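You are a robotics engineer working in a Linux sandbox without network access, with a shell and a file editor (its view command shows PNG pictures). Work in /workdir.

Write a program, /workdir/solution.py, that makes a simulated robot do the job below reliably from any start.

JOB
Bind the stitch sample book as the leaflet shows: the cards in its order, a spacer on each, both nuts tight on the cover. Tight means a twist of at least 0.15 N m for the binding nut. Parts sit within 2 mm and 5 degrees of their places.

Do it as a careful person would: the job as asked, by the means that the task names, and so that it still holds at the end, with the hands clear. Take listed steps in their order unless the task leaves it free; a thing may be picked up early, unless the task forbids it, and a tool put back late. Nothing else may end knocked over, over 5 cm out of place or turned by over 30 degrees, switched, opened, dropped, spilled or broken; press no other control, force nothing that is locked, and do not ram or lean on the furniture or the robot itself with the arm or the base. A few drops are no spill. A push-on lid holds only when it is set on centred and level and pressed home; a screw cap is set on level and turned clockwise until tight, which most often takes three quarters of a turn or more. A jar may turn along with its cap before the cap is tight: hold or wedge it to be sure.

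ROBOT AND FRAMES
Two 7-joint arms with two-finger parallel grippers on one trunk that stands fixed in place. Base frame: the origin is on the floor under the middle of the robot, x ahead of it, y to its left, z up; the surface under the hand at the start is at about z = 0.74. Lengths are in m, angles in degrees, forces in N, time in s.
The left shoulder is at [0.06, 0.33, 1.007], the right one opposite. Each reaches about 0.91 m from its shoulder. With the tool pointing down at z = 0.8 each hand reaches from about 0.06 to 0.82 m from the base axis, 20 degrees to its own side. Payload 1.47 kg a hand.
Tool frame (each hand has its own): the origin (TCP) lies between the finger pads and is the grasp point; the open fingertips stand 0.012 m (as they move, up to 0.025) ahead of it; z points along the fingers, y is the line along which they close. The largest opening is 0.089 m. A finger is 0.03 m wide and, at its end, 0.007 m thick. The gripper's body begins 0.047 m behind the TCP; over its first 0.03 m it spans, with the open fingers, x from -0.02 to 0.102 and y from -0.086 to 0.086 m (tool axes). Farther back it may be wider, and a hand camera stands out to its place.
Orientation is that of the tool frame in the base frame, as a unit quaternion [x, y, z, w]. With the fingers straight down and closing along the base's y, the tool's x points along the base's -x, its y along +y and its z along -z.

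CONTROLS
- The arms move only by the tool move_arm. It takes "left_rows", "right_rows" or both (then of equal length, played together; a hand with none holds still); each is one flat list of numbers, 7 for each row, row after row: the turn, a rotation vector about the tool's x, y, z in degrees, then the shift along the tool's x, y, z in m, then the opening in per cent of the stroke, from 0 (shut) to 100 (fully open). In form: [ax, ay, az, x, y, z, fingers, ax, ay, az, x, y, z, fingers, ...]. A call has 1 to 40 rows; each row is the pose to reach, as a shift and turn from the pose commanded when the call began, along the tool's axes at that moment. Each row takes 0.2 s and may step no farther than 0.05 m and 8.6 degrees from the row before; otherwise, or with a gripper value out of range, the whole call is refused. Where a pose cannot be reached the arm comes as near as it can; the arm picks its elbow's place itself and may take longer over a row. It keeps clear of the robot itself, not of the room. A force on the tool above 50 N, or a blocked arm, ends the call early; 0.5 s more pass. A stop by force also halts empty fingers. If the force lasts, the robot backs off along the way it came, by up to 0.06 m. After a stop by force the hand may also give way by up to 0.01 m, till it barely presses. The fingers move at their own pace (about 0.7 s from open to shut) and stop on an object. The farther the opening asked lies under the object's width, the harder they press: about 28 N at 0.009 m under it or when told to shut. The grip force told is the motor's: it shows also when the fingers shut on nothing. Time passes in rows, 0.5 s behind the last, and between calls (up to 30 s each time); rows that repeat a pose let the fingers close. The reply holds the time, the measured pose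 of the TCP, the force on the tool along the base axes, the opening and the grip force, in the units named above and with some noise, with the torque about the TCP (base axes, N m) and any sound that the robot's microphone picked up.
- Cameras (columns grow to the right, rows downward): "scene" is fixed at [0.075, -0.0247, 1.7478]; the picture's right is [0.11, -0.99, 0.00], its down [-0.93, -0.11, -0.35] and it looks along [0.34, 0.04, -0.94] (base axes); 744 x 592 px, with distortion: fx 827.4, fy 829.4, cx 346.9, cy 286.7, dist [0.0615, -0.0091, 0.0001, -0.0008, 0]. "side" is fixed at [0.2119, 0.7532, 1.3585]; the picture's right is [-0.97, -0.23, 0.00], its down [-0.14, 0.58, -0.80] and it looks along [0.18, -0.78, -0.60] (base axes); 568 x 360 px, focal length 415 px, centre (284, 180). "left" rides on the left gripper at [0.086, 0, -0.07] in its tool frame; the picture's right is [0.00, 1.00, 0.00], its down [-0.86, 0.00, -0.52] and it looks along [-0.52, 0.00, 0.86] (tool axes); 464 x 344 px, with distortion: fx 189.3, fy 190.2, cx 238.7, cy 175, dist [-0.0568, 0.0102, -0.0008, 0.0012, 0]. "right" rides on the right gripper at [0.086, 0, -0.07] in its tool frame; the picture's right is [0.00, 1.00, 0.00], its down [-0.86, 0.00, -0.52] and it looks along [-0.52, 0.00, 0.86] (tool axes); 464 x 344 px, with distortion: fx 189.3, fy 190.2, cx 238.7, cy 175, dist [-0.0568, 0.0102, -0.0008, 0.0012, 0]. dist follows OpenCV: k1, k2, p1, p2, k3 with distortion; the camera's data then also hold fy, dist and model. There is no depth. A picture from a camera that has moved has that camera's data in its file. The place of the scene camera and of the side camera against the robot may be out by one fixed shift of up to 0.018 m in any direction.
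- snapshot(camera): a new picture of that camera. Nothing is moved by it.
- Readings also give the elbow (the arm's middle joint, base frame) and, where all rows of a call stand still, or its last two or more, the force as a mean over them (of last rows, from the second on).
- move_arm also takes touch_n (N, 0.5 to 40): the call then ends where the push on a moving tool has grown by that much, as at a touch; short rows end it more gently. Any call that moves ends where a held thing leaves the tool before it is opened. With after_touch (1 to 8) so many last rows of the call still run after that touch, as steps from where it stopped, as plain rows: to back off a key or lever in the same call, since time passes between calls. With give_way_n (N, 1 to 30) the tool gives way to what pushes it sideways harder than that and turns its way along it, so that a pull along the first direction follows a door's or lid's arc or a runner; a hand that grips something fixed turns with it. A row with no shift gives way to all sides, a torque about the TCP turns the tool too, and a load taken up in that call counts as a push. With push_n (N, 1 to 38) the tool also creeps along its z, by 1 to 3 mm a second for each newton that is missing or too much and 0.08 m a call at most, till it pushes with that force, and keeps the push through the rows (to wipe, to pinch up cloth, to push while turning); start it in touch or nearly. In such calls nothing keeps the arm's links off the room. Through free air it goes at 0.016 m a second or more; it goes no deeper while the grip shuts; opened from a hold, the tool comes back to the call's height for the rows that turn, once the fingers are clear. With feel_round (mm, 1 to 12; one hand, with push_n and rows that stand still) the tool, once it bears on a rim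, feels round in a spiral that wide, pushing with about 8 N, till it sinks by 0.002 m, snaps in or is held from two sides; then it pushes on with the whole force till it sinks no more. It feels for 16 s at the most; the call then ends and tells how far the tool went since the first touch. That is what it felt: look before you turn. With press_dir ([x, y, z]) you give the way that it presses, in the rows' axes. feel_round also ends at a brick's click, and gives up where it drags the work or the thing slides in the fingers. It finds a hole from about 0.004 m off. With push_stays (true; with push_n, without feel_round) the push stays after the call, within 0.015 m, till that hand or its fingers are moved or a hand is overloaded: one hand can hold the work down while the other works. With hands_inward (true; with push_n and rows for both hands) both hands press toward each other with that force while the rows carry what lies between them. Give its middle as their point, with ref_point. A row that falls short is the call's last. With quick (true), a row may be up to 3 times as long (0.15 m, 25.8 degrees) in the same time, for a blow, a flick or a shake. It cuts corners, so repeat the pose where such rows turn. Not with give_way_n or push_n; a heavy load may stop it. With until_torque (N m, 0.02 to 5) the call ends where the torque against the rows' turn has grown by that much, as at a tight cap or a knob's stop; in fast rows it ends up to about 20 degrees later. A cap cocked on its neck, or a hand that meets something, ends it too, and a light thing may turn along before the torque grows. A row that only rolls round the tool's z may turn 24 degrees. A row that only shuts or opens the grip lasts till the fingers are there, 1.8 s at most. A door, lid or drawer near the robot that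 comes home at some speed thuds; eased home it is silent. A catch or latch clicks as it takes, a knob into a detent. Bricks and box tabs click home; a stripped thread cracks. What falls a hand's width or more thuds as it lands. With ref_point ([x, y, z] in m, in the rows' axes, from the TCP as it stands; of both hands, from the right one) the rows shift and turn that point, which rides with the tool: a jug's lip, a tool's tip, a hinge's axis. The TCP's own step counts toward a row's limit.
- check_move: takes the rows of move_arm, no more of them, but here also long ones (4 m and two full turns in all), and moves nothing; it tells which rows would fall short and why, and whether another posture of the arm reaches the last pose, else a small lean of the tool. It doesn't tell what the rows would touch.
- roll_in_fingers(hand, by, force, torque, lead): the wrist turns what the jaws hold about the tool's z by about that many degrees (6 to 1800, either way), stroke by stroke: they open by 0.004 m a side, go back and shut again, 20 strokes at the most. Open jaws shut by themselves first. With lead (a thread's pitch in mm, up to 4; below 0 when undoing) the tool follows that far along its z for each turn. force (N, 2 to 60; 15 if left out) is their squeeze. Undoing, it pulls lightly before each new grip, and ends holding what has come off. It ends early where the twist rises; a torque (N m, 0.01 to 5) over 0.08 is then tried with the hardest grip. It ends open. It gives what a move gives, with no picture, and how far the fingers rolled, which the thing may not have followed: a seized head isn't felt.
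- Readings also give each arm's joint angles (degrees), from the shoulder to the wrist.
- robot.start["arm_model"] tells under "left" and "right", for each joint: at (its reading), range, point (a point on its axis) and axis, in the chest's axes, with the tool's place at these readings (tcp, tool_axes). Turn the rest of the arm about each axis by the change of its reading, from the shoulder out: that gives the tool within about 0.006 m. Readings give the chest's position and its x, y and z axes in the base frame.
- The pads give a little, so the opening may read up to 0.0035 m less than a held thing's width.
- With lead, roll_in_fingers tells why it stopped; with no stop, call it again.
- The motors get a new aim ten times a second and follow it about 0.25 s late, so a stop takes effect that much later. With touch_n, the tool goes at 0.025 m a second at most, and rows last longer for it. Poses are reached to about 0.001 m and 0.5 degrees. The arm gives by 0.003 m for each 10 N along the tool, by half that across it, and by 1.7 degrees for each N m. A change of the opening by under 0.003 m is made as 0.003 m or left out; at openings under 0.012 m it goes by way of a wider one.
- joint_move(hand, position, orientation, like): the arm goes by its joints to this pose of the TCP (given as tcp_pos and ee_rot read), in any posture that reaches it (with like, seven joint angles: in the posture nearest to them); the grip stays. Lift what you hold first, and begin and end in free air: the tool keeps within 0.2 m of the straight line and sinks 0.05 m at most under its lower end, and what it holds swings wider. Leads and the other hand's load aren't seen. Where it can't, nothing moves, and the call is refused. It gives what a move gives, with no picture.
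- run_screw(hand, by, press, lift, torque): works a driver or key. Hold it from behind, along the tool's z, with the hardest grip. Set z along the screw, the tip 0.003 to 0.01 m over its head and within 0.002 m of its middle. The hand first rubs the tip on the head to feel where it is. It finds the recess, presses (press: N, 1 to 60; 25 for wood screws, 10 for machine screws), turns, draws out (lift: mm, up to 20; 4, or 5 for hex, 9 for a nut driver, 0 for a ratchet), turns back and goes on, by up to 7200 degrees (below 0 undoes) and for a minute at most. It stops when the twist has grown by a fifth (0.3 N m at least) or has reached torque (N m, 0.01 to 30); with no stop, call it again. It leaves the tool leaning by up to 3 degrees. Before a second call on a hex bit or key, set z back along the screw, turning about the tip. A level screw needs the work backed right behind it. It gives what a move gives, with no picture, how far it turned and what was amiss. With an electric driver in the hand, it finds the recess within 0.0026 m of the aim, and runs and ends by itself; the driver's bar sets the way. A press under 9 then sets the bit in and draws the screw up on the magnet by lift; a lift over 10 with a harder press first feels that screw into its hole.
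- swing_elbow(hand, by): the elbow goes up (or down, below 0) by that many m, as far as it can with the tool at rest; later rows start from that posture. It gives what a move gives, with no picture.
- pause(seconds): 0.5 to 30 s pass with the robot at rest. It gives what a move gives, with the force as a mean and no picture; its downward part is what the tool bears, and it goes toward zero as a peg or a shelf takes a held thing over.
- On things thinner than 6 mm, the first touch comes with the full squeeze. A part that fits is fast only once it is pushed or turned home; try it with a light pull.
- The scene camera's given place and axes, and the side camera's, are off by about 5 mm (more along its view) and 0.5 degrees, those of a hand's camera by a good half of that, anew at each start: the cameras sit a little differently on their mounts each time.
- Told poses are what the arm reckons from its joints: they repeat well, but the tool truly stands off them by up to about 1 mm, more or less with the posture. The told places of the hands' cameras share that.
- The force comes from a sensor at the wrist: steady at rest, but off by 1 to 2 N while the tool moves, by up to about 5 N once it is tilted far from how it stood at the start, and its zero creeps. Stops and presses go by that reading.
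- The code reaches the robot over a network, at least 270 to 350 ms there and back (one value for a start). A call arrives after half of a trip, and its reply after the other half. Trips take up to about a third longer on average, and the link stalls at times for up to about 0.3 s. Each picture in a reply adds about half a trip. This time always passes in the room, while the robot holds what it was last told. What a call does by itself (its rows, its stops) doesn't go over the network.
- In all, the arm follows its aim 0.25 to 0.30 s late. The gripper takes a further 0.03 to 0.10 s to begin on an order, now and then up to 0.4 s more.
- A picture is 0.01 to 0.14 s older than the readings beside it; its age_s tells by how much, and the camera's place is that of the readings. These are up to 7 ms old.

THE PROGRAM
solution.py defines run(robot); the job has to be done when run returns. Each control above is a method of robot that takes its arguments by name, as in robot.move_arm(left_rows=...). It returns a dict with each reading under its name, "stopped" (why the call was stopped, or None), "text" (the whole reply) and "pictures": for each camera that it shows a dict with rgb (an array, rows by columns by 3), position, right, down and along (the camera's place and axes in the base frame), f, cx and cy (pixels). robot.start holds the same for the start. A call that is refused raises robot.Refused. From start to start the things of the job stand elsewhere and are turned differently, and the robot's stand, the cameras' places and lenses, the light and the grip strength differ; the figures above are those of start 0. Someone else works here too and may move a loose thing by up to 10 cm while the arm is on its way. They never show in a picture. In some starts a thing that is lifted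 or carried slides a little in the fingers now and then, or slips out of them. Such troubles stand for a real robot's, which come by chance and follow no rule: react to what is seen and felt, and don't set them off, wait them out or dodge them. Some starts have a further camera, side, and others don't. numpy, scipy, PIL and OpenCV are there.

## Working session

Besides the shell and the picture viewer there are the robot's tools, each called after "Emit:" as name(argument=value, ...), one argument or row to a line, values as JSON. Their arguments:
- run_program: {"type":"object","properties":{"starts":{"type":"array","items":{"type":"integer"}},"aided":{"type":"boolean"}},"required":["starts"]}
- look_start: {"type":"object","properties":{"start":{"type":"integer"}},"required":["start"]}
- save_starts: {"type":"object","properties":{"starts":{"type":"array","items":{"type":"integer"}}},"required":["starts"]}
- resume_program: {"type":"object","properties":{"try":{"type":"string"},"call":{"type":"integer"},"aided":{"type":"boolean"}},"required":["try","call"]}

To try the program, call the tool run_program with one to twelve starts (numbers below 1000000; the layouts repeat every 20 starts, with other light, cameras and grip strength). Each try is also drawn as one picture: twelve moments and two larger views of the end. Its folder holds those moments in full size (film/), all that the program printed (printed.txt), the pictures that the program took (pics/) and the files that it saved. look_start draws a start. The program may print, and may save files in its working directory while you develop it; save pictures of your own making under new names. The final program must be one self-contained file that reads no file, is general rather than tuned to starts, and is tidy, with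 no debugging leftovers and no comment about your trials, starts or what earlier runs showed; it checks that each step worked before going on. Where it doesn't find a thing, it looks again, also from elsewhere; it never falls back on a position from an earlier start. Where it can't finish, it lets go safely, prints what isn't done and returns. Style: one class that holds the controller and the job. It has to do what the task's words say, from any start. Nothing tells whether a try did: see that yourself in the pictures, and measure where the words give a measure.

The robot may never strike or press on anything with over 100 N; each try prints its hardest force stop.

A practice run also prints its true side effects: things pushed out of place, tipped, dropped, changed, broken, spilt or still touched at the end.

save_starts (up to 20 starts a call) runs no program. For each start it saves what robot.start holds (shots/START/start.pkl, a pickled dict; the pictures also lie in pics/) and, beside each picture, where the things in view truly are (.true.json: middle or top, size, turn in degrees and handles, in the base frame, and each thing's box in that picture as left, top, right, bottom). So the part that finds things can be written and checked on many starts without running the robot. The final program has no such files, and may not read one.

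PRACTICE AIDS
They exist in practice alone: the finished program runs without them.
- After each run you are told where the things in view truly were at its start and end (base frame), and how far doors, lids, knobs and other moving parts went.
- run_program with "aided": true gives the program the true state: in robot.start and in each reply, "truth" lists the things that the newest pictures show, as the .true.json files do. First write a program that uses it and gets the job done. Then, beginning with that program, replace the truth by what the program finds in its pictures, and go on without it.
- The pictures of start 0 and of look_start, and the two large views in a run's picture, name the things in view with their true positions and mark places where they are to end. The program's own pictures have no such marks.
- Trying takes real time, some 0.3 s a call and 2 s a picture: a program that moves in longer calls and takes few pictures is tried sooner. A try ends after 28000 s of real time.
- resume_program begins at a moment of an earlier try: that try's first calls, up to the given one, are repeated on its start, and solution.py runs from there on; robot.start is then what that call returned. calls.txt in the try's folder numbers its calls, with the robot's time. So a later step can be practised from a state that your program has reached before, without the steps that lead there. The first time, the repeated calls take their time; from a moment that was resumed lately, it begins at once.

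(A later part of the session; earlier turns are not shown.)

```bash
cd /workdir; ls; cat build.sh; wc -l src/*; cat src/c_job.py
```

```text
__pycache__
build.sh
dev
exp
pics
runs
shots
solution.py
src
src_v1
start0
v
#!/bin/bash
# usage: build.sh clean | build.sh dev [stop stage]
cd /workdir
if [ "$1" = clean ]; then cat src/a_vision.py src/b_find.py src/c_job.py | grep -v '# DEV$' > solution.py
else cat src/a_vision.py src/b_find.py src/c_job.py src/z_dev.py > solution.py; echo "STOP_AT = '$2'" >> solution.py; fi
python3 -m py_compile solution.py && wc -l solution.py
  455 src/a_vision.py
  245 src/b_find.py
  910 src/c_job.py
   88 src/z_dev.py
 1698 total


# ---------------------------------------------------------------- ways to grip

DOWN = turn('x', 180)
JAW_ROOM = 0.007            # between each open finger and the part
SQUEEZE = 0.007             # the fingers are told to shut this much under its width
NUT_GRIP = shift(z=fingertip(NUT.width) - 0.007) @ DOWN     # the pose of a well held nut in the tool frame


def flat_grasps(part, depth):
    """Ways to take a flat part: by its long edges, or by its faces if it stands steeply.

    Each gives the tool's pose at full depth, how much of that depth it can spare, and a cost.
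    An awkward one is only good for laying the part down somewhere else.
    """
    shape, pose = part.shape, part.pose
    sine, cosine = np.abs(unit(pose[2, 1:3]))
    steep, width = sine > 0.77, shape.width * cosine + shape.height * sine
    edge = (shape.width * sine * (1 if steep else -1) + shape.height * cosine) / 2
    depth, least = (0.014, 0.006) if steep else (depth, 0.002)
    for along, half, lean in itertools.product((0, 12, -12, 24, -24, 40, -40, 58, -58), (0, 180), (0, 6, -6, 10, -10, 14, -14)):
        place = carried(pose, (along * MM, 0, -shape.height / 2)) + (0, 0, edge)
        tool = shift(*place) @ turn('z', yaw_of(pose) + half) @ DOWN @ turn('y', lean)
        slant = abs(tool[:3, 2] @ pose[:3, 0])
        yield SimpleNamespace(
            pose=tool @ shift(z=depth - 0.0075 * slant - fingertip(width)), width=width, spare=depth - least + 0.004 * slant,
            awkward=abs(along) > 30 or slant > 0.3 or sine > (0.2 if shape is SPACER else 0.09),
            cost=0.008 * abs(along) + 0.02 * abs(lean) + 1.2 * slant)


def nut_grasps(part):
    """The same for a nut. One that lies tilted is taken by the ends of its level diameter."""
    axis, tilted = part.pose[:3, 2], tilt_of(part.pose) > 20
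    heading = np.arctan2(axis[1], axis[0]) / DEG if tilted else 0
    for yaw, lean in itertools.product((0, 15, -15, 180, 165, 195) if tilted else range(0, 360, 15), (0, 12, -12, 24, -24)):
        tool = shift(*(part.pose @ KNOB)[:3, 3]) @ turn('z', heading + yaw) @ DOWN @ turn('y', lean)
        yield SimpleNamespace(
            pose=tool @ shift(z=-(NUT_GRIP @ KNOB)[2, 3]), width=NUT.width, spare=0.003, awkward=part.stray or lean != 0,
            cost=0.02 * abs(lean) + 0.3 * (tilted and yaw % 180 != 0))


# ---------------------------------------------------------------- the controller and the job

HANDS = {'left': 1, 'right': -1}
ATTEMPTS = 20
GRIPPER_HULL = np.vstack([box((-0.016, 0.016), (-0.03, 0.03), (0.025,)), box((-0.02,), (-0.086, 0.086), (-0.047,)),
                          box((0.11,), (-0.03, 0.03), (-0.047, -0.11)), box((-0.05,), (-0.05, 0.05), (-0.11,))])


def cheapest(options):
    return min(options, key=lambda option: option.cost, default=None)


class Binder:
    """Finds the parts, stacks them on the posts and tightens the nuts, with whichever hand is nearer."""

    def __init__(self, robot):
        self.robot, self.readings = robot, robot.start
        self.arms = {hand: self.describe_arm(hand) for hand in HANDS}
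        self.hand = None        # the hand that is out at work
        self.held = None        # the part that it holds, with its pose in the tool frame
        self.book = shift(z=TABLE_GUESS + TABLE_DEPTH)
        self.leaflet = None
        self.fixtures = JIG.top  # points on what is fixed to the board, in the book's frame
        self.loose = []         # the parts last seen lying about
        self.misses = []        # the tool's poses at grips that failed
        self.layers = 0         # how many parts are on the posts
        self.fastened = []      # the hand that tightened each nut, and its pose then in the book's frame
        self.to_do = (['finding the back cover', 'reading the leaflet']
                      + [f'{shape.name} {layer // 2 + 1}' for layer, shape in enumerate(LAYERS[:-1])]
                      + ['the front cover', 'the first nut', 'the second nut', 'trying the first nut again'])

    def describe_arm(self, hand):
        model, start = self.readings['arm_model'][hand], self.readings
        points, axis = np.array(model['point']), np.array(model['tool_axes'][2])
        wrist = points[5] - model['tcp']
        tool = self.measured(hand)
        return SimpleNamespace(
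            shoulder=points[1] @ np.array(start['chest axes']) + start['chest position'],
            span=np.linalg.norm(points[3] - points[1]) + np.linalg.norm(points[5] - points[3]),
            behind=wrist @ axis, aside=np.linalg.norm(np.cross(wrist, axis)),
            sense=np.sign(axis @ model['axis'][6]), aim=tool, gap=start[hand + '_finger_gap'],
            camera=inverse(tool) @ make_view(start['pictures'][hand]).camera, mount=np.eye(4),
            offset=np.eye(4), book=None)

    # ------------------------------------------------------------ what an arm can do

    @property
    def arm(self):
        return self.arms[self.hand]

    def reading(self, name):
        return self.readings[f'{self.hand}_{name}']

    def measured(self, hand):
        return frame(Rotation.from_quat(self.readings[hand + '_ee_rot']).as_matrix(), self.readings[hand + '_tcp_pos'])

    def reaches(self, hand, pose):
        arm = self.arms[hand]
        flange = carried(pose, (0, 0, arm.behind)) - arm.shoulder
        sideways = np.linalg.norm(np.cross(flange, pose[:3, 2]))
        return np.hypot(flange @ pose[:3, 2], sideways - arm.aside) < arm.span - 0.014

    def within_reach(self, hand, pose):
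        """The pose drawn level toward the shoulder until the arm reaches it."""
        toward = (self.arms[hand].shoulder - pose[:3, 3]) * (1, 1, 0)
        options = (shift(*toward * share) @ pose for share in np.arange(0, 0.6, 0.01))
        return next((option for option in options if self.reaches(hand, option)), pose)

    def wrist(self, hand):
        """The last joint's angle, counted clockwise as seen from above."""
        return self.arms[hand].sense * self.readings[hand + '_joint angles'][6]

    def wrist_plan(self, hand, start, wrist, goal):
        """The turn about the vertical between two poses that suits the last joint, and about where it ends."""
        arm = self.arms[hand]
        before, after = (np.arctan2(*(pose[:3, 3] - arm.shoulder)[1::-1]) / DEG for pose in (start, goal))
        short = wrapped(yaw_of(goal) - yaw_of(start))
        ends = {way: wrist + wrapped(after - before) - way for way in (short, short - 360, short + 360)}
        way = short if abs(ends[short]) < 175 else min(ends, key=lambda option: abs(ends[option]))
        return way, ends[way]

    def wrist_at(self, hand, pose):
        return self.wrist_plan(hand, self.arms[hand].aim, self.wrist(hand), pose)[1]

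    def clears_leaflet(self, pose):
        if self.leaflet is None:
            return True
        x, y, z = carried(inverse(self.leaflet) @ pose, GRIPPER_HULL).T
        return not ((np.abs(x) < 0.235) & (y < 0.33) & (z < 0.012) & (z > -0.2)).any()

    def feasible(self, hand, pose):
        return (self.reaches(hand, pose) and self.reaches(hand, shift(z=0.07) @ pose)
                and abs(self.wrist_at(hand, pose)) < 160 and self.clears_leaflet(pose))

    def viewpoint(self, pose):
        """The pose drawn back as far as the arm's reach and the leaflet demand."""
        pose = self.within_reach(self.hand, pose)
        while not self.clears_leaflet(pose):
            pose = shift(x=-0.01) @ pose
        return pose

    def easy_yaw(self, hand):
        """With this yaw the camera points to the middle, and the wrist has room to both sides."""
        return -90 * HANDS[hand]

    # ------------------------------------------------------------ moving

    def play(self, rows, **options):
        """Plays rows of shift (m) and turn (rad) from the commanded pose, and keeps track of that pose."""
        arm, rows = self.arm, np.array(rows)
        opening = np.full((len(rows), 1), min(100.0, 100 * arm.gap / STROKE))
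        flat = np.hstack([rows[:, 3:] / DEG, rows[:, :3], opening]).ravel().tolist()
        self.readings = self.robot.move_arm(**{self.hand + '_rows': flat}, **options)
        actual, aim = self.measured(self.hand), arm.aim @ twist(rows[-1])
        if self.readings['stopped']:
            ends = np.vstack([np.zeros(6), rows, 2 * rows[-1] - (rows[-2] if len(rows) > 1 else 0)])
            path = [arm.aim @ twist(first + share * (second - first))
                    for first, second in zip(ends, ends[1:]) for share in np.arange(0, 1, 0.1)]
            aim = min(path, key=lambda pose: np.linalg.norm(untwist(inverse(pose) @ actual) * np.repeat([1, 0.1], 3)))
        error = untwist(inverse(aim) @ actual)
        astray = np.linalg.norm(error[:3]) > 0.006 or np.linalg.norm(error[3:]) > 2.5 * DEG
        arm.aim = aim @ twist(error * (1 if astray else 0 if options else 0.2))
        note('play', self, len(rows), error, options, astray)  # DEV
        return not self.readings['stopped'] and not astray

    def move(self, *goals, step=0.04, **options):
        """Moves through the poses, and tells whether it got there."""
        path, wrist = [self.arm.aim], self.wrist(self.hand)
        for goal in goals:
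            start = path[-1]
            way, wrist = self.wrist_plan(self.hand, start, wrist, goal)
            lean = untwist(inverse(start) @ turn('z', -way) @ goal) * np.repeat([0, 1], 3)
            length = goal[:3, 3] - start[:3, 3]
            count = max(1, np.linalg.norm(length) / step, (abs(way) + np.linalg.norm(lean) / DEG) / 8)
            for share in np.linspace(0, 1, int(np.ceil(count)) + 1)[1:]:
                rotation = turn('z', way * share) @ start @ twist(lean * share)
                path.append(frame(rotation[:3, :3], start[:3, 3] + length * share))
        path = path[1:] + path[-1:] * (0 if options else 2)
        while path:
            rows = [untwist(inverse(self.arm.aim) @ pose) for pose in path[:40]]
            rows = list(itertools.takewhile(lambda row: np.linalg.norm(row[3:]) < 170 * DEG, rows))
            if not self.play(rows, **options):
                return False
            path = path[len(rows):]
        return True

    def travel(self, goal):
        """Goes to a pose by way of a height that clears the posts."""
        start = self.arm.aim
        height = max(self.travel_height(), min(start[2, 3], goal[2, 3]))
        if self.held:
            lowest = body(self.held.shape, goal @ self.held.grip)[:, 2].min()
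            height = max(height, goal[2, 3] + self.book[2, 3] + POST_HEIGHT + 0.012 - lowest)
        corners = [at_height(pose, height) for pose in (start, goal) if pose[2, 3] < height - 0.002]
        if self.move(*corners, goal):
            return True
        if self.held and not self.holds():
            return False
        return self.move(at_height(self.arm.aim, height), at_height(goal, max(height, goal[2, 3])), goal)

    def travel_height(self):
        return self.book[2, 3] + POST_HEIGHT + 0.046

    def rise(self):
        if self.arm.aim[2, 3] < self.travel_height():
            self.move(at_height(self.arm.aim, self.travel_height()), step=0.015)

    def lower(self, goal, force, step=0.002):
        """Goes gently to a pose, stops at a touch, and tells how much height is left."""
        self.move(goal, step=step, touch_n=force)
        return self.measured(self.hand)[2, 3] - goal[2, 3]

    def roll(self, degrees, sink=0.0, rate=24.0, **options):
        """Sets the fingers, then turns the tool about its own axis while it goes ahead by sink."""
        shares = np.linspace(0, 1, int(np.ceil(abs(degrees) / rate)) + 1)
        return self.play([(0, 0, sink * share, 0, 0, degrees * DEG * share) for share in shares], **options)

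    def fingers(self, gap):
        self.arm.gap = gap
        self.play(np.zeros((2, 6)))

    def holds(self):
        gap = self.reading('finger_gap')
        return gap > 0.0006 and abs(gap - self.held.gap) < 0.0028 and self.reading('grip_force') > 3

    def touch(self, spots, force, reach):
        """Brings shut fingers down on the first of some spots that suits the arm, and up to reach past it.
        Gives how far over the spot they met something."""
        tools = [spot @ DOWN @ shift(z=-fingertip(0)) for spot in spots]
        hands = sorted(HANDS, key=lambda hand: hand != self.hand)
        for hand, tool in itertools.product(hands, tools):
            if self.feasible(hand, tool):
                self.use(hand)
                self.arm.gap = 0
                self.travel(at_height(tool, max(self.travel_height(), tool[2, 3] + 0.012)))
                self.lower(shift(z=0.004) @ tool, force, 0.005)
                return self.lower(shift(z=-reach) @ tool, force) - reach
        raise RuntimeError('the book is out of reach')

    def park(self):
        side = HANDS[self.hand]
        self.travel(shift(0.32, side * 0.39, TABLE_GUESS + 0.27) @ turn('z', self.easy_yaw(self.hand)) @ DOWN)

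    def use(self, hand):
        """Makes this the hand at work, with the other one out of its way."""
        if hand != self.hand:
            self.hand = next(other for other in HANDS if other != hand)
            self.park()
            self.hand = hand
            if self.arm.book is not None:
                self.book = self.arm.book

    # ------------------------------------------------------------ looking

    def view_of(self, camera, picture):
        view = make_view(picture)
        if camera not in HANDS:
            return view
        arm = self.arms[camera]
        view.tool, view.reading = arm.offset @ view.camera @ inverse(arm.camera), self.measured(camera)
        view.camera = view.tool @ arm.camera @ arm.mount
        return without(view, *gripper_bodies(view.tool, self.readings[camera + '_finger_gap']))

    def look(self, camera=None):
        camera = camera or self.hand
        return self.view_of(camera, self.robot.snapshot(camera=camera)['pictures'][camera])

    def look_from(self, pose):
        self.travel(self.viewpoint(pose))
        return self.look()

    def uncluttered(self, view):
        """The view without the nuts on the posts and the leaflet, whose drawings look much like the parts."""
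        hidden = [body(NUT, self.nut_seat(post), 0.004) for post in range(len(self.fastened))]
        if self.leaflet is not None:
            hidden.append(carried(self.leaflet, box(steps(0.215, 0.043), np.linspace(0.006, 0.31, 9), (0,))))
        return without(view, *hidden)
< truncated lines 304-644 >
...book @ shift(x, y, -BOARD_DEPTH) @ turn('z', yaw)
            corners = body(shape, spot @ DOWN @ lean @ grip)
            tool = shift(*spot[:3, 3] - (*corners.mean(0)[:2], corners[:, 2].min())) @ spot @ DOWN @ lean
            along, across, _ = np.abs(carried(inverse(spot), obstacles)).T
            crowd = ((along < shape.length / 2 + 0.014) & (across < shape.width / 2 + 0.022)).sum()
            cost = (min(crowd, 1) + crowd / 500 + 500 * np.ptp(self.floor(body(shape, spot, 0.005)))
                    + 20 * (not self.feasible(self.hand, tool)) + apart(tool, self.arm.aim) + apart(tool, self.book)
                    + abs(self.wrist_at(self.hand, tool)) / 1500)
            options.append(SimpleNamespace(pose=tool, cost=cost))
        return cheapest(options).pose

    def put_aside(self):
        """Lays the part down clear of the others if it is still in the fingers; else notes where it was lost."""
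        if self.holds():
            self.rise()
            goal = self.free_place()
            note('aside', untwist(inverse(self.book) @ goal @ self.held.grip))  # DEV
            if self.travel(at_height(goal, max(self.travel_height(), goal[2, 3] + 0.03))):
                self.lower(shift(z=-0.008) @ goal, 3, 0.004)
        self.let_go()
        self.rise()

    # ------------------------------------------------------------ stacking

    def see_held(self, view):
        """Measures how the held flat part sits in the fingers, and gives its pose, or None if it is gone."""
        shape, pose = self.held.shape, view.tool @ self.held.grip
        slack = (2, 1, 1, 0.5 if shape is SPACER else 1.5, 2, 1)
        found = fit([view], shape, pose, slack, reaches=(2, 1.5, 1, 0.8))
        if found.support < 0.8:
            guesses = likeliest([view], shape, variations(pose, x=steps(30, 2), z=steps(4, 2), pitch=steps(30, 2)), 4)
            other = best(fit([view], shape, guess, slack, reaches=(2, 1.5, 1, 0.8)) for guess in guesses)
            found = other if other.support > found.support + 0.08 else found
        note('held', shape.name, round(found.support, 2), untwist(inverse(pose) @ found.pose), untwist(found.pose))  # DEV
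        if found.support < 0.45 or not self.holds():
            return None
        self.held.grip = inverse(view.tool) @ found.pose
        return found.pose

    def tool_for(self, part_pose):
        return part_pose @ inverse(self.held.grip)

    def sight_book(self, view):
        """The book's pose by the corners of its jig, seen past the held part. If the board has moved, that is noted."""
        stack = body(CARD, self.book @ shift(z=(self.layers + 1) * CARD.height), 0.001, (self.layers + 1) * CARD.height)
        view = without(view, body(self.held.shape, view.tool @ self.held.grip, 0.001), stack)
        found = fit([view], JIG, self.book, (0.3, 0.3, 0, 0, 0, 0.05), reaches=(2, 1.2, 0.8))
        if found.support < 0.6:
            guesses = likeliest([view], JIG, variations(self.book, steps(12, 1.5), steps(12, 1.5), yaw=steps(3, 0.75)), 4)
            other = best(fit([view], JIG, guess, (2, 2, 0, 0, 0, 0.5), reaches=(1.5, 1.2, 0.8)) for guess in guesses)
            found = other if other.support > found.support + 0.15 else found
        note('jig', round(found.support, 2), untwist(inverse(self.book) @ found.pose))  # DEV
        if found.support < 0.5:
            return self.book
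        if apart(found.pose, self.book) > 0.0012:
            for arm in self.arms.values():
                arm.book = found.pose @ inverse(self.book) @ arm.book
            self.book = self.arm.book
        return found.pose

    def thread_on(self):
        """Brings the held part down the posts and lets it go; tells whether it got there."""
        shape = self.held.shape
        on_book = inverse(self.book) @ min(self.seats(), key=lambda seat: (
            not self.feasible(self.hand, self.tool_for(seat)), abs(self.wrist_at(self.hand, self.tool_for(seat)))))
        clear = POST_HEIGHT + shape.height - on_book[2, 3]
        for dx, dy in ((0, 0), (0, 0), (0, 1.2), (0, -1.2), (1.2, 0), (-1.2, 0)):
            view = self.look_from(self.tool_for(self.book @ shift(0, -0.012, clear + 0.016) @ on_book))
            if self.see_held(view) is None or tilt_of(self.held.grip) > 22:
                break
            seat = self.sight_book(view) @ shift(dx * MM, dy * MM) @ on_book
            self.move(*(self.tool_for(shift(z=clear + gap) @ seat) for gap in (0.014, 0.005)), step=0.005)
            if self.holds() and self.descend(shift(z=clear - 0.0055) @ seat, 0.0015):
                pose = self.see_held(self.look())
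                if pose is not None and tilt_of(pose) < 3 and pose[2, 3] < seat[2, 3] + clear - 0.003 and apart(pose, seat) < 0.003:
                    self.descend(shift(z=self.standoff(seat)) @ seat, 0.002)
                    self.let_go()
                    self.rise()
                    return True
            self.rise()
            if not self.holds():
                break
        self.put_aside()
        return False

    def descend(self, part_pose, tolerance):
        """Lowers the held part to a pose; a rub on the posts may take a second, firmer go."""
        goal = shift(z=part_pose[2, 3] - (self.arm.aim @ self.held.grip)[2, 3]) @ self.arm.aim
        return any(self.holds() and self.lower(goal, force) < tolerance for force in (3, 4, 6))

    def standoff(self, seat):
        """How far over its seat the held part is when the fingertips meet what lies there."""
        shape = self.held.shape
        tips = carried(self.tool_for(seat), box((-0.015, 0.015), (0,), (fingertip(shape.width),)))
        return max(0.0, seat[2, 3] - (0 if shape is SPACER else shape.height) - tips[:, 2].min()) + 0.0003

    def on_posts(self, part):
        seat = self.seat(self.layers) @ shift(y=LAYERS[self.layers].spine - part.shape.spine)
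        return apart(seat, part.pose) < 0.005 and askew(seat, part.pose) < 20

    def press_home(self):
        """Presses on the newest part beside the posts, rubbing it about if it hangs; tells whether it sits at its height."""
        spine = self.seat(self.layers) @ shift(y=LAYERS[self.layers].spine + 0.004)
        for x in (0,) if self.layers < len(LAYERS) - 2 else (0.028, -0.028):
            spots = [spine @ shift(x) @ turn('z', yaw) for yaw in range(0, 360, 90)]
            high = self.touch(sorted(spots, key=lambda spot: abs(wrapped(yaw_of(spot) - yaw_of(self.arm.aim)))), 4, 0.002)
            for _ in range(3):
                note('pressed', self.layers, x, high * 1e3)  # DEV
                if high < 0.001:
                    break
                bearing = shift(z=-0.0012) @ self.arm.aim
                self.move(*(shift(dx * MM, dy * MM) @ bearing for dx, dy in ((1, 1), (-1, 1), (-1, -1), (1, -1), (0, 0))), step=0.001)
                high = self.lower(at_height(bearing, spine[2, 3] + fingertip(0) - 0.002), 5) - 0.002
            self.rise()
            if abs(high) > 0.0014:
                return False
        return True

    def lay(self, colour):
        """Puts the next flat part on the posts."""
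        shape = LAYERS[self.layers]
        count = SAMPLES - self.layers // 2 if shape is SPACER else 1
        for _ in range(ATTEMPTS):
            plan = self.locate(shape, colour, count)
            if plan and (self.on_posts(plan.part) and self.press_home()
                         or self.take(plan) and self.thread_on() and self.press_home()):
                self.loose = [part for part in self.loose if not self.on_posts(part)]
                self.layers, self.misses = self.layers + 1, []
                return
        raise RuntimeError(f'a {shape.name} would not go onto the posts')

    # ------------------------------------------------------------ the nuts

    def nut_slip(self, view):
        """Measures the held nut by its hole, and tells how far that is from where it was thought to be."""
        before = view.tool @ self.held.grip
        found = find_hole(view, before) if self.holds() else None
        note('nut', found is not None and untwist(inverse(before) @ found))  # DEV
        if found is None:
            return np.inf
        self.held.grip = inverse(view.tool) @ found
        return apart(before, found)

    def set_nut(self):
        """Sets the held nut on the next post's tip and lets it go. Gives the tool's pose round it, or None."""
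        for dx, dy in ((0, 0), (0, 0), (1.3, 0), (-1.3, 0), (0, 1), (0, -1)):
            tool = self.over_post(self.hand)
            view = self.look_from(at_height(tool @ shift(x=-self.arm.camera[0, 3]), self.travel_height() + 0.008))
            if self.nut_slip(view) > 0.0005:
                break
            guess = at_height(shift(*tool[:3, 3]), self.book[2, 3] + POST_HEIGHT)
            tip = find_post(view, guess)
            note('post', tip is not None and untwist(inverse(guess) @ tip))  # DEV
            if tip is None:
                tip = self.sight_book(view) @ shift(POSTS[len(self.fastened)], COVER.spine, POST_HEIGHT)
            bottom = (tool @ self.held.grip @ shift(z=-NUT.height))[:3, 3]
            goal = shift(*tip[:3, 3] - bottom) @ tool @ shift(dx * MM, dy * MM)
            self.move(at_height(goal, self.arm.aim[2, 3]))
            self.move(shift(z=0.005) @ goal, step=0.005)
            if any(self.holds() and self.lower(shift(z=-PILOT - 0.001) @ goal, force, 0.0012) < 0.0027 for force in (3, 5)):
                if self.nut_slip(self.look()) > 0.001:
                    break
                self.let_go()
                tool = shift(*tip[:2, 3] - tool[:2, 3]) @ tool
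                self.move(shift(z=tip[2, 3] - PILOT - self.seat(len(LAYERS) - 1)[2, 3]) @ tool)
                return tool
            self.rise()
        self.put_aside()
        return None

    def stroke(self, degrees, squeeze, sink=0.0, **options):
        """Winds the open hand back, grips the nut and turns it (clockwise above zero); tells whether a twist stopped it."""
        self.arm.gap, way = NUT.width + 0.012, np.sign(degrees)
        self.roll(way * min(168 - abs(degrees) - way * self.wrist(self.hand), -1.0))
        self.arm.gap = NUT.width - squeeze
        self.roll(degrees, sink + PITCH * degrees / 360, **options)
        note('stroke', self.wrist(self.hand), self.readings['stopped'])  # DEV
        return 'torque' in (self.readings['stopped'] or '')

    def has_nut(self):
        return abs(self.reading('finger_gap') - NUT.width) < 0.0038

    def tighten(self):
        """Turns the nut slowly with a firm grip; tells whether the twist came up to the mark."""
        return any(self.stroke(110, 0.012, rate=3, until_torque=TIGHT) for _ in range(4))

    def leave_nut(self):
        self.fingers(NUT.width + 0.016)
        self.rise()

    def regrip(self, tool):
        """Brings the open fingers round a nut that is on its post."""
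        self.arm.gap = NUT.width + 0.016
        self.travel(shift(z=0.014) @ tool)
        return self.lower(tool, 4, 0.004) < 0.002

    def screw_down(self, tool):
        """Runs the nut between the open fingers down and tightens it; tells whether it is tight on the cover.
        One that stays high is taken off again."""
        hand, tight = self.hand, False
        for count in range(12):
            tight = self.stroke(336, 0.006, 0.0008 * (count == 0), until_torque=0.1) and self.tighten()
            if tight or not self.has_nut():
                break
        there = self.has_nut()
        self.leave_nut()
        if not there:
            return False
        high = self.touch([tool @ NUT_GRIP], 3, 0.002)
        self.rise()
        note('nut height', high * 1e3, tight)  # DEV
        if tight and abs(high) < 0.0014:
            self.fastened.append((hand, inverse(self.book) @ tool))
            return True
        if high > -0.0014:
            self.unscrew(shift(z=high) @ tool, POST_HEIGHT - len(LAYERS) * CARD.height - high)
        return False

    def unscrew(self, tool, length):
        """Undoes a nut that has this length of its post in it, and puts it aside."""
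        self.loose = [part for part in self.loose if apart(part.pose, tool) > 0.01]
        stuck = not self.regrip(tool)
        for _ in range(int(max(0.0, length - PILOT) / PITCH * 1.2) + 2):
            stuck = stuck or self.stroke(-336, 0.012, until_torque=0.8)
        if stuck:
            raise RuntimeError('a nut is stuck on its post')
        self.held = SimpleNamespace(shape=NUT, tint=None, grip=NUT_GRIP, gap=NUT.width - 0.001)
        self.put_aside()

    def fasten(self):
        """Puts a nut on the next post and tightens it."""
        for _ in range(ATTEMPTS):
            plan = self.locate(NUT, None, len(POSTS) - len(self.fastened))
            tool = self.set_nut() if plan and self.take(plan) else None
            if tool is not None and self.screw_down(tool):
                self.loose, self.misses = [part for part in self.loose if apart(part.pose, tool) > 0.01], []
                return
        raise RuntimeError('a nut would not go down its post')

    def retighten(self):
        """Tries the first nut again, now that the second has drawn the stack together."""
        hand, tool = self.fastened[0]
        self.use(hand)
        if not (self.regrip(self.book @ tool) and self.tighten()):
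            raise RuntimeError('the first nut did not come tight again')
        self.leave_nut()

    # ------------------------------------------------------------ the job

    def bind(self):
        views = [self.view_of(camera, self.readings['pictures'][camera]) for camera in ('scene', *HANDS)]
        self.find_book(views)
        self.to_do.pop(0)
        order = self.read_leaflet(views)
        self.to_do.pop(0)
        note('order', np.round(order, 2).tolist())  # DEV
        for hand in sorted(HANDS, key=lambda hand: hand != self.hand):
            self.calibrate(hand)
        for view in views:
            self.survey([view], NUT)
        self.order = order  # DEV
        stage('ready', self)  # DEV
        for layer, shape in enumerate(LAYERS):
            self.lay(order[layer // 2] if shape is CARD else None)
            self.to_do.pop(0)
        stage('stacked', self)  # DEV
        for step in (self.fasten, self.fasten, self.retighten):
            step()
            self.to_do.pop(0)

    def clear_away(self):
        """Leaves nothing in the hand, and takes it out of the way."""
        if self.held:
            self.put_aside()
        if self.hand:
            self.fingers(min(STROKE, self.reading('finger_gap') + 0.012))
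            self.rise()
            self.park()

    def run(self):
        try:
            self.bind()
        except (RuntimeError, self.robot.Refused) as trouble:
            print(f'Stopped because {trouble}. Not done: {", ".join(self.to_do)}.')
        else:
            print('The book is bound and both nuts are tight.')
        self.clear_away()


def run(robot):
    Binder(robot).run()
```

```bash
cd /workdir; sed -n 303,650p src/c_job.py
```

```text
        return self.book @ shift(y=CARD.spine - LAYERS[layer].spine, z=(layer + 1) * CARD.height)

    def nut_seat(self, post):
        return self.seat(len(LAYERS) - 1) @ shift(POSTS[post], COVER.spine, NUT.height)

    def floor(self, points):
        """The height of the board, or of the table beside it, under each point."""
        places = carried(inverse(self.book), points)[:, :2]
        on_board = ((places > BOARD[0]) & (places < BOARD[1])).all(1)
        return self.book[2, 3] - np.where(on_board, BOARD_DEPTH, TABLE_DEPTH)

    def obstacles(self, but=None):
        """Points on top of all that stands about."""
        things = [(self.book, self.fixtures)] + [(self.seat(layer), LAYERS[layer].top) for layer in range(self.layers)[-2:]]
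        things += [(self.nut_seat(post), NUT.top) for post in range(len(self.fastened))]
        things += [(part.pose, part.shape.top) for part in self.loose if part is not but]
        return np.vstack([carried(*thing) for thing in things])

    def settle(self, part, slack):
        """Calls a part a stray unless it lies as parts are laid out, which tells its height exactly."""
        if part.shape is NUT:
            heights = self.floor(carried(part.pose, 1.1 * NUT_RIM[:, :3])) + NUT.height
            neat = np.ptp(heights) == 0 and part.pose[2, 2] > 0
        else:
            heights = [self.book[2, 3] + REST_HEIGHT]
            neat = abs((yaw_of(part.pose) - yaw_of(self.book) + 45) % 90 - 45) < 4
        part.stray = not (neat and tilt_of(part.pose) < 3 and abs(part.pose[2, 3] - heights[0]) < slack)
        if not part.stray:
            part.pose = at_height(levelled(part.pose), heights[0])

    def survey(self, views, shape, near=None, tilted=False, slack=0.015):
        """Notes the loose parts of a shape that some views show near a pose, or anywhere, and gives them."""
        views = [self.uncluttered(view) for view in views]
        place, radius, count = ((0.5, 0.0), 0.5, 14) if near is None else (near[:2, 3], 0.13, 6)
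        if shape is NUT:
            rises = range(-9, 43, 3) if len(views) > 1 else (0,)
            fits = find_nuts(views, (*place, self.book[2, 3] + 0.006), radius, count // 2 + 1, rises)
        else:
            fits = find_flat(views, shape, (*place, self.book[2, 3] + 0.008), radius, count, tilted)
        note('survey', shape.name, len(views), [(round(f.support, 2), untwist(f.pose), round(tilt_of(f.pose))) for f in fits])  # DEV
        for found in fits:
            self.settle(found, slack)
            self.loose = [part for part in self.loose if not self.same(part, found)]
        self.loose += fits
        return fits

    def suits(self, part, shape, colour):
        return part.shape is shape and (colour is None or np.linalg.norm(part.tint - colour) < 0.2)

    def same(self, first, second):
        """Whether two sightings are of one part."""
        if not self.suits(first, second.shape, second.tint):
            return False
        if first.shape is SPACER:
            return in_line(first.pose, second.pose, 0.026, 12)
        return first.shape is not NUT or apart(first.pose, second.pose) < 0.026

    def forget(self, part):
        self.loose = [other for other in self.loose if other is not part]

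    def known(self, shape, colour=None):
        return [part for part in self.loose if self.suits(part, shape, colour)]

    def seek(self, shape, colour, count):
        """The known loose parts of a kind; looks round until there are enough of them or no place is left."""
        outlooks = enumerate(self.outlooks())
        while len(self.known(shape, colour)) < count:
            number, view = next(outlooks, (0, None))
            if view is None:
                break
            self.survey([view], shape)
            if number > 2 and shape is not NUT and len(self.known(shape, colour)) < count:
                self.survey([view], shape, tilted=True)
        if not self.known(shape, colour):
            raise RuntimeError(f'a {shape.name} is nowhere to be seen')
        return self.known(shape, colour)

    # ------------------------------------------------------------ getting ready

    def find_book(self, views):
        for view in itertools.chain(views, self.outlooks()):
            found = best(find_flat([view], BACK, (0.5, 0.0, self.book[2, 3]), 0.45, 14))
            if found:
                self.book = levelled(slid(view, found.pose, self.book[2, 3]))
                return
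        raise RuntimeError('the back cover is nowhere to be seen')

    def nearer_hand(self, pose):
        return min(HANDS, key=lambda hand: np.linalg.norm(self.arms[hand].shoulder - pose[:3, 3]))

    def leaflet_views(self, views):
        """Pictures of the leaflet from in front of it, by either hand and from more than one distance."""
        foot = shift(*self.book[:3, 3] + (0.14, 0, -TABLE_DEPTH)) @ turn('z', -90)
        for view in views:
            found = find_leaflet(view, foot)
            if found.support > 0.75:
                self.leaflet = found.pose
                break
        hands = sorted(HANDS, key=lambda hand: hand != self.nearer_hand(foot))
        for distance, hand in itertools.product((0.27, 0.34), hands):
            self.use(hand)
            sheet = foot @ LEAFLET_SLOPE if self.leaflet is None else self.leaflet
            camera = sheet @ shift(-0.03 * HANDS[hand], 0.27) @ turn('x', 8) @ shift(z=distance) @ turn('y', 180)
            self.arm.gap = STROKE
            self.travel(self.within_reach(hand, camera @ inverse(self.arm.camera)))
            view = self.look()
            found = find_leaflet(view, foot)
            note('leaflet', found.support, untwist(inverse(sheet) @ found.pose))  # DEV
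            if found.support > 0.55:
                self.leaflet = found.pose
                yield view

    def read_leaflet(self, views):
        """The cards' tints in the leaflet's order."""
        for view in self.leaflet_views(views):
            for earlier, shape in itertools.product(views, (CARD, COVER, SPACER)):
                self.survey([earlier], shape)
            cards = self.seek(CARD, None, SAMPLES)
            if len(cards) < SAMPLES:
                raise RuntimeError('a card is nowhere to be seen')
            order = read_order(view, self.leaflet, np.array([card.tint for card in cards]))
            if order is not None:
                return order
        raise RuntimeError('the leaflet could not be read')

    def book_views(self, hand):
        """Three pictures of the back cover with the hand turned three ways, and its pose by each of them."""
        for lift in (0, 0.02, 0.04):
            views, poses = [], []
            for yaw, height in ((0, 0.09), (self.easy_yaw(hand), 0.12), (-165 * HANDS[hand], 0.09)):
                self.travel(self.within_reach(hand, shift(*self.book[:3, 3]) @ shift(z=height + lift) @ turn('z', yaw) @ DOWN))
                view = self.look()
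                found = best(find_flat([self.uncluttered(view)], BACK, self.book[:3, 3], 0.12, 5))
                if not found:
                    break
                reverse = found.pose[:3, 0] @ self.book[:3, 0] < 0
                self.book = at_height(levelled(found.pose), self.book[2, 3]) @ turn('z', 180 * reverse)
                views.append(view)
                poses.append(found.pose @ turn('z', 180 * reverse))
            else:
                return views, poses
        raise RuntimeError('the back cover does not show from close by')

    def align(self, views):
        """Finds the fixed shift between the arm's readings and its camera's told places, and moves the views by it."""
        slopes = np.vstack([np.hstack([view.tool[:3, :3], np.eye(3)[:, :2]]) for view in views])
        misses = np.concatenate([(view.reading - view.tool)[:3, 3] for view in views])
        in_tool, level = np.split(np.linalg.lstsq(slopes, misses, rcond=None)[0], [3])
        note('aligned', in_tool * 1e3, level * 1e3)  # DEV
        self.arm.camera, self.arm.offset = shift(*-in_tool) @ self.arm.camera, shift(*level)
        for view in views:
            view.camera = self.arm.offset @ view.camera

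    def calibrate(self, hand):
        """Finds where the book stands for this hand, and how its camera sits, by three looks and a touch."""
        self.use(hand)
        self.arm.gap = 0.05
        views, poses = self.book_views(hand)
        side = turn('z', 0 if posts_side(views, poses) > 0 else 180)
        self.align(views)
        rough = fit(views, BACK, self.book, (5, 5, 3, 0, 0, 1), (3, 0.4), (2, 2, 1.2, 0.8), poses)
        spots = [rough.pose @ side @ shift(x, -0.01) @ turn('z', yaw) for x in (0, 0.06, -0.06) for yaw in (90, -90)]
        height = self.touch(spots, 2.5, 0.009)
        self.rise()
        self.use(hand)
        if abs(height) > 0.007:
            raise RuntimeError('the back cover was not felt where it was seen')
        exact = fit(views, BACK, shift(z=height) @ rough.pose, (3, 3, 0, 0, 0, 1), (3, 0.4), (2, 2, 1.2, 0.8), poses)
        note('calibrated', hand, rough.support, untwist(rough.pose), exact.support, untwist(exact.pose), untwist(exact.mount))  # DEV
        if exact.support < 0.6:
            raise RuntimeError('the back cover could not be measured')
        self.arm.mount = exact.mount
        self.book = self.arm.book = exact.pose @ side

    # ------------------------------------------------------------ choosing a part and a grip

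    def headroom(self, obstacles, tool, width):
        """How much deeper the fingers could go and still open round a width and shut on it."""
        x, y, z = carried(inverse(tool), obstacles).T
        outside = np.abs(y) - width / 2 - JAW_ROOM
        setback = np.interp(outside, (0.0085, 0.009, 0.016, 0.03), (0, 0.018, 0.03, 0.06))
        near = (np.abs(x) < 0.017) & (outside > -JAW_ROOM - 0.001) & (outside < 0.05)
        span = width / 2 + JAW_ROOM + 0.007
        tips = carried(tool, box((-0.015, 0.015), (-span, span), (fingertip(width),)))
        return min((z + setback - fingertip(width))[near].min(initial=1), (tips[:, 2] - self.floor(tips)).min())

    def seats(self):
        """The poses in which the next flat part may lie on the posts."""
        seat = self.seat(self.layers)
        return [seat, seat @ turn('z', 180)] if LAYERS[self.layers] is SPACER else [seat]

    def over_post(self, hand):
        """The tool's pose that grips the next nut on its seat."""
        return shift(*self.nut_seat(len(self.fastened))[:3, 3]) @ turn('z', self.easy_yaw(hand)) @ inverse(NUT_GRIP)

    def placeable(self, hand, part, tool):
        if part.shape is NUT:
            return self.feasible(hand, self.over_post(hand))
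        return any(self.feasible(hand, seat @ inverse(part.pose) @ tool) for seat in self.seats())

    def plan(self, part):
        """The best hand and grip for a part. Strays come cheap, most of all near the book, and covered parts dear."""
        shape, obstacles = part.shape, self.obstacles(part)
        obstacles = obstacles[np.linalg.norm(obstacles[:, :2] - part.pose[:2, 3], axis=1) < 0.15]
        x, y, z = carried(inverse(part.pose), obstacles).T
        covered = ((np.abs(x) < shape.length / 2) & (np.abs(y) < shape.width / 2) & (z > 0.002)).any()
        urgency = part.stray * (9 if apart(part.pose, self.book) < 0.09 else 2) - 3 * covered
        grasps = nut_grasps(part) if shape is NUT else flat_grasps(part, 0.006 if self.layers < len(LAYERS) - 2 else 0.0045)
        chosen = SimpleNamespace(cost=np.inf)
        for grasp in sorted(grasps, key=lambda grasp: grasp.cost):
            if grasp.cost - urgency > chosen.cost:
                break
            lack = max(0.0, 0.0004 - self.headroom(obstacles, grasp.pose, grasp.width))
            pose = grasp.pose @ shift(z=-min(lack, grasp.spare))
            failures = sum(0.3 * (apart(pose, miss) < 0.08) + 0.4 * (apart(pose, miss) < 0.008 and askew(pose, miss) < 9)
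                           for miss in self.misses)
            for hand in HANDS:
                feasible, awkward = self.feasible(hand, pose), grasp.awkward or not self.placeable(hand, part, pose)
                cost = (grasp.cost + 100 * lack + 3 * (lack > grasp.spare) + failures + awkward + 20 * (not feasible) - urgency
                        + np.linalg.norm(pose[:3, 3] - self.arms[hand].shoulder) + 0.1 * (hand != self.hand)
                        + abs(self.wrist_at(hand, pose)) / 1500)
                chosen = cheapest([chosen, SimpleNamespace(part=part, hand=hand, pose=pose, width=grasp.width, cost=cost,
                                                           awkward=awkward, feasible=feasible, shallow=lack > 0.002)])
        return chosen

    def inspect(self, plan):
        """Looks at a part from close above, from three sides unless it should be on its rests.
        Gives the parts of its shape that were seen well enough to grip them."""
        part, shape = plan.part, plan.part.shape
        self.forget(part)
        if shape is not NUT and not part.stray:
            self.arm.gap = shape.width + 0.02
            fits = self.survey([self.look_from(at_height(plan.pose, self.travel_height()))], shape, part.pose, slack=0.0023)
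            return [found for found in fits if not found.stray and apart(found.pose, part.pose) < 0.03]
        self.arm.gap = STROKE
        height, places = (0.1, ((-60, 0), (0, -40), (0, 40))) if shape is NUT else (0.125, ((20, 0), (-30, -60), (-30, 60)))
        hover = shift(*part.pose[:2, 3], self.book[2, 3] + height) @ turn('z', yaw_of(plan.pose)) @ DOWN
        views = [self.look_from(hover @ shift(x * MM, y * MM)) for x, y in places]
        for other in (CARD, COVER, SPACER, NUT):
            if other is not shape and self.known(other):
                self.survey(views[:1], other, part.pose)
        fits = self.survey(views, shape, part.pose, True, 0.004 if shape is NUT else 0.002)
        return [found for found in fits if apart(found.pose, part.pose) < (0.05 if shape is NUT else 0.12)]

    def locate(self, shape, colour, count):
        """Chooses a part of a kind and looks at it. Gives the plan to take it, or None if that needs another look."""
        plan = cheapest(map(self.plan, self.seek(shape, colour, count)))
        self.use(plan.hand)
        fresh, plans = self.inspect(plan), []
        for part in fresh:
            if not part.stray:
                self.fixtures = np.vstack([self.fixtures, *(carried(inverse(self.book) @ part.pose, rest) for rest in shape.rests)])
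        for plan in map(self.plan, self.known(shape, colour)):
            plan.ready = plan.hand == self.hand and any(plan.part is part for part in fresh)
            plan.cost -= 0.25 * plan.ready
            plans.append(plan)
        plan = cheapest(plans)
        note('plan', plan and (plan.hand, plan.ready, plan.part.stray, plan.cost, plan.awkward, plan.shallow, plan.feasible, untwist(inverse(plan.part.pose) @ plan.pose @ DOWN)))  # DEV
        if plan and not plan.feasible and plan.ready:
            raise RuntimeError(f'a {shape.name} lies out of reach')
        return plan if plan and plan.ready else None

    # ------------------------------------------------------------ picking up and putting down

    def reach_round(self, plan):
        """Brings the open fingers down round a part; where it lies low, they feel for what it lies on."""
        self.arm.gap = plan.width + 2 * JAW_ROOM
        top = body(plan.part.shape, plan.part.pose)[:, 2].max()
        self.travel(at_height(plan.pose, max(self.travel_height(), top + 0.04)))
        if not plan.shallow:
            return self.lower(plan.pose, 4, 0.005) < 0.0025
        advance = fingertip(plan.width) - fingertip(self.arm.gap)
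        self.lower(shift(z=0.003) @ plan.pose, 4, 0.005)
        left = self.lower(shift(z=-advance - 0.0012) @ plan.pose, 3)
        return left < 0.003 and self.move(shift(z=left - 0.0009) @ plan.pose)

    def take(self, plan):
        """Grips a part and lifts it; tells whether it is held fit to go to its place."""
        part = plan.part
        if not self.reach_round(plan):
            part.stray = True
            self.misses.append(plan.pose)
            self.rise()
            return False
        self.fingers(max(0.0, plan.width - SQUEEZE))
        if plan.awkward and self.reading('grip_force') < 3:
            self.fingers(0)
        self.forget(part)
        self.held = SimpleNamespace(shape=part.shape, tint=part.tint, grip=inverse(self.measured(self.hand)) @ part.pose,
                                    gap=self.reading('finger_gap') if plan.awkward else plan.width - 0.001)
        fit_to_place = not plan.awkward
        if fit_to_place and part.shape is NUT and self.holds():
            self.held.grip = shift(z=self.held.grip[2, 3]) @ DOWN
            fit_to_place = self.nut_slip(self.look()) < 0.006
        if self.holds():
            self.rise()
        if not self.holds():
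            self.misses.append(plan.pose)
        elif fit_to_place:
            return True
        self.put_aside()
        return False

    def let_go(self):
        """Opens the fingers, and notes where the part should be."""
        held, self.held = self.held, None
        self.loose.append(SimpleNamespace(shape=held.shape, tint=held.tint, pose=self.arm.aim @ held.grip, stray=True))
        self.fingers(held.shape.width + 2 * JAW_ROOM)

    def free_place(self):
        """A tool pose that stands the held part on a clear patch of the board, leaning so that it falls the right way up."""
        shape, grip, obstacles, options = self.held.shape, self.held.grip, self.obstacles(), []
        if shape is NUT:
            lean = turn('y', np.clip(np.arcsin(grip[0, 2]) / DEG, -24, 24))
        else:
            lean = turn('x', np.copysign(25, -grip[1, 2]) if self.held.gap < 0.006 else 0)
        for x, y, yaw in itertools.product(steps(0.2, 0.02), np.arange(-0.16, 0.05, 0.04), range(0, 360, 90)):
            spot = self.book @ shift(x, y, -BOARD_DEPTH) @ turn('z', yaw)
            corners = body(shape, spot @ DOWN @ lean @ grip)
            tool = shift(*spot[:3, 3] - (*corners.mean(0)[:2], corners[:, 2].min())) @ spot @ DOWN @ lean
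            along, across, _ = np.abs(carried(inverse(spot), obstacles)).T
            crowd = ((along < shape.length / 2 + 0.014) & (across < shape.width / 2 + 0.022)).sum()
            cost = (min(crowd, 1) + crowd / 500 + 500 * np.ptp(self.floor(body(shape, spot, 0.005)))
                    + 20 * (not self.feasible(self.hand, tool)) + apart(tool, self.arm.aim) + apart(tool, self.book)
                    + abs(self.wrist_at(self.hand, tool)) / 1500)
            options.append(SimpleNamespace(pose=tool, cost=cost))
        return cheapest(options).pose

    def put_aside(self):
        """Lays the part down clear of the others if it is still in the fingers; else notes where it was lost."""
        if self.holds():
            self.rise()
            goal = self.free_place()
            note('aside', untwist(inverse(self.book) @ goal @ self.held.grip))  # DEV
            if self.travel(at_height(goal, max(self.travel_height(), goal[2, 3] + 0.03))):
                self.lower(shift(z=-0.008) @ goal, 3, 0.004)
        self.let_go()
        self.rise()

    # ------------------------------------------------------------ stacking

    def see_held(self, view):
        """Measures how the held flat part sits in the fingers, and gives its pose, or None if it is gone."""
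        shape, pose = self.held.shape, view.tool @ self.held.grip
        slack = (2, 1, 1, 0.5 if shape is SPACER else 1.5, 2, 1)
        found = fit([view], shape, pose, slack, reaches=(2, 1.5, 1, 0.8))
        if found.support < 0.8:
            guesses = likeliest([view], shape, variations(pose, x=steps(30, 2), z=steps(4, 2), pitch=steps(30, 2)), 4)
```

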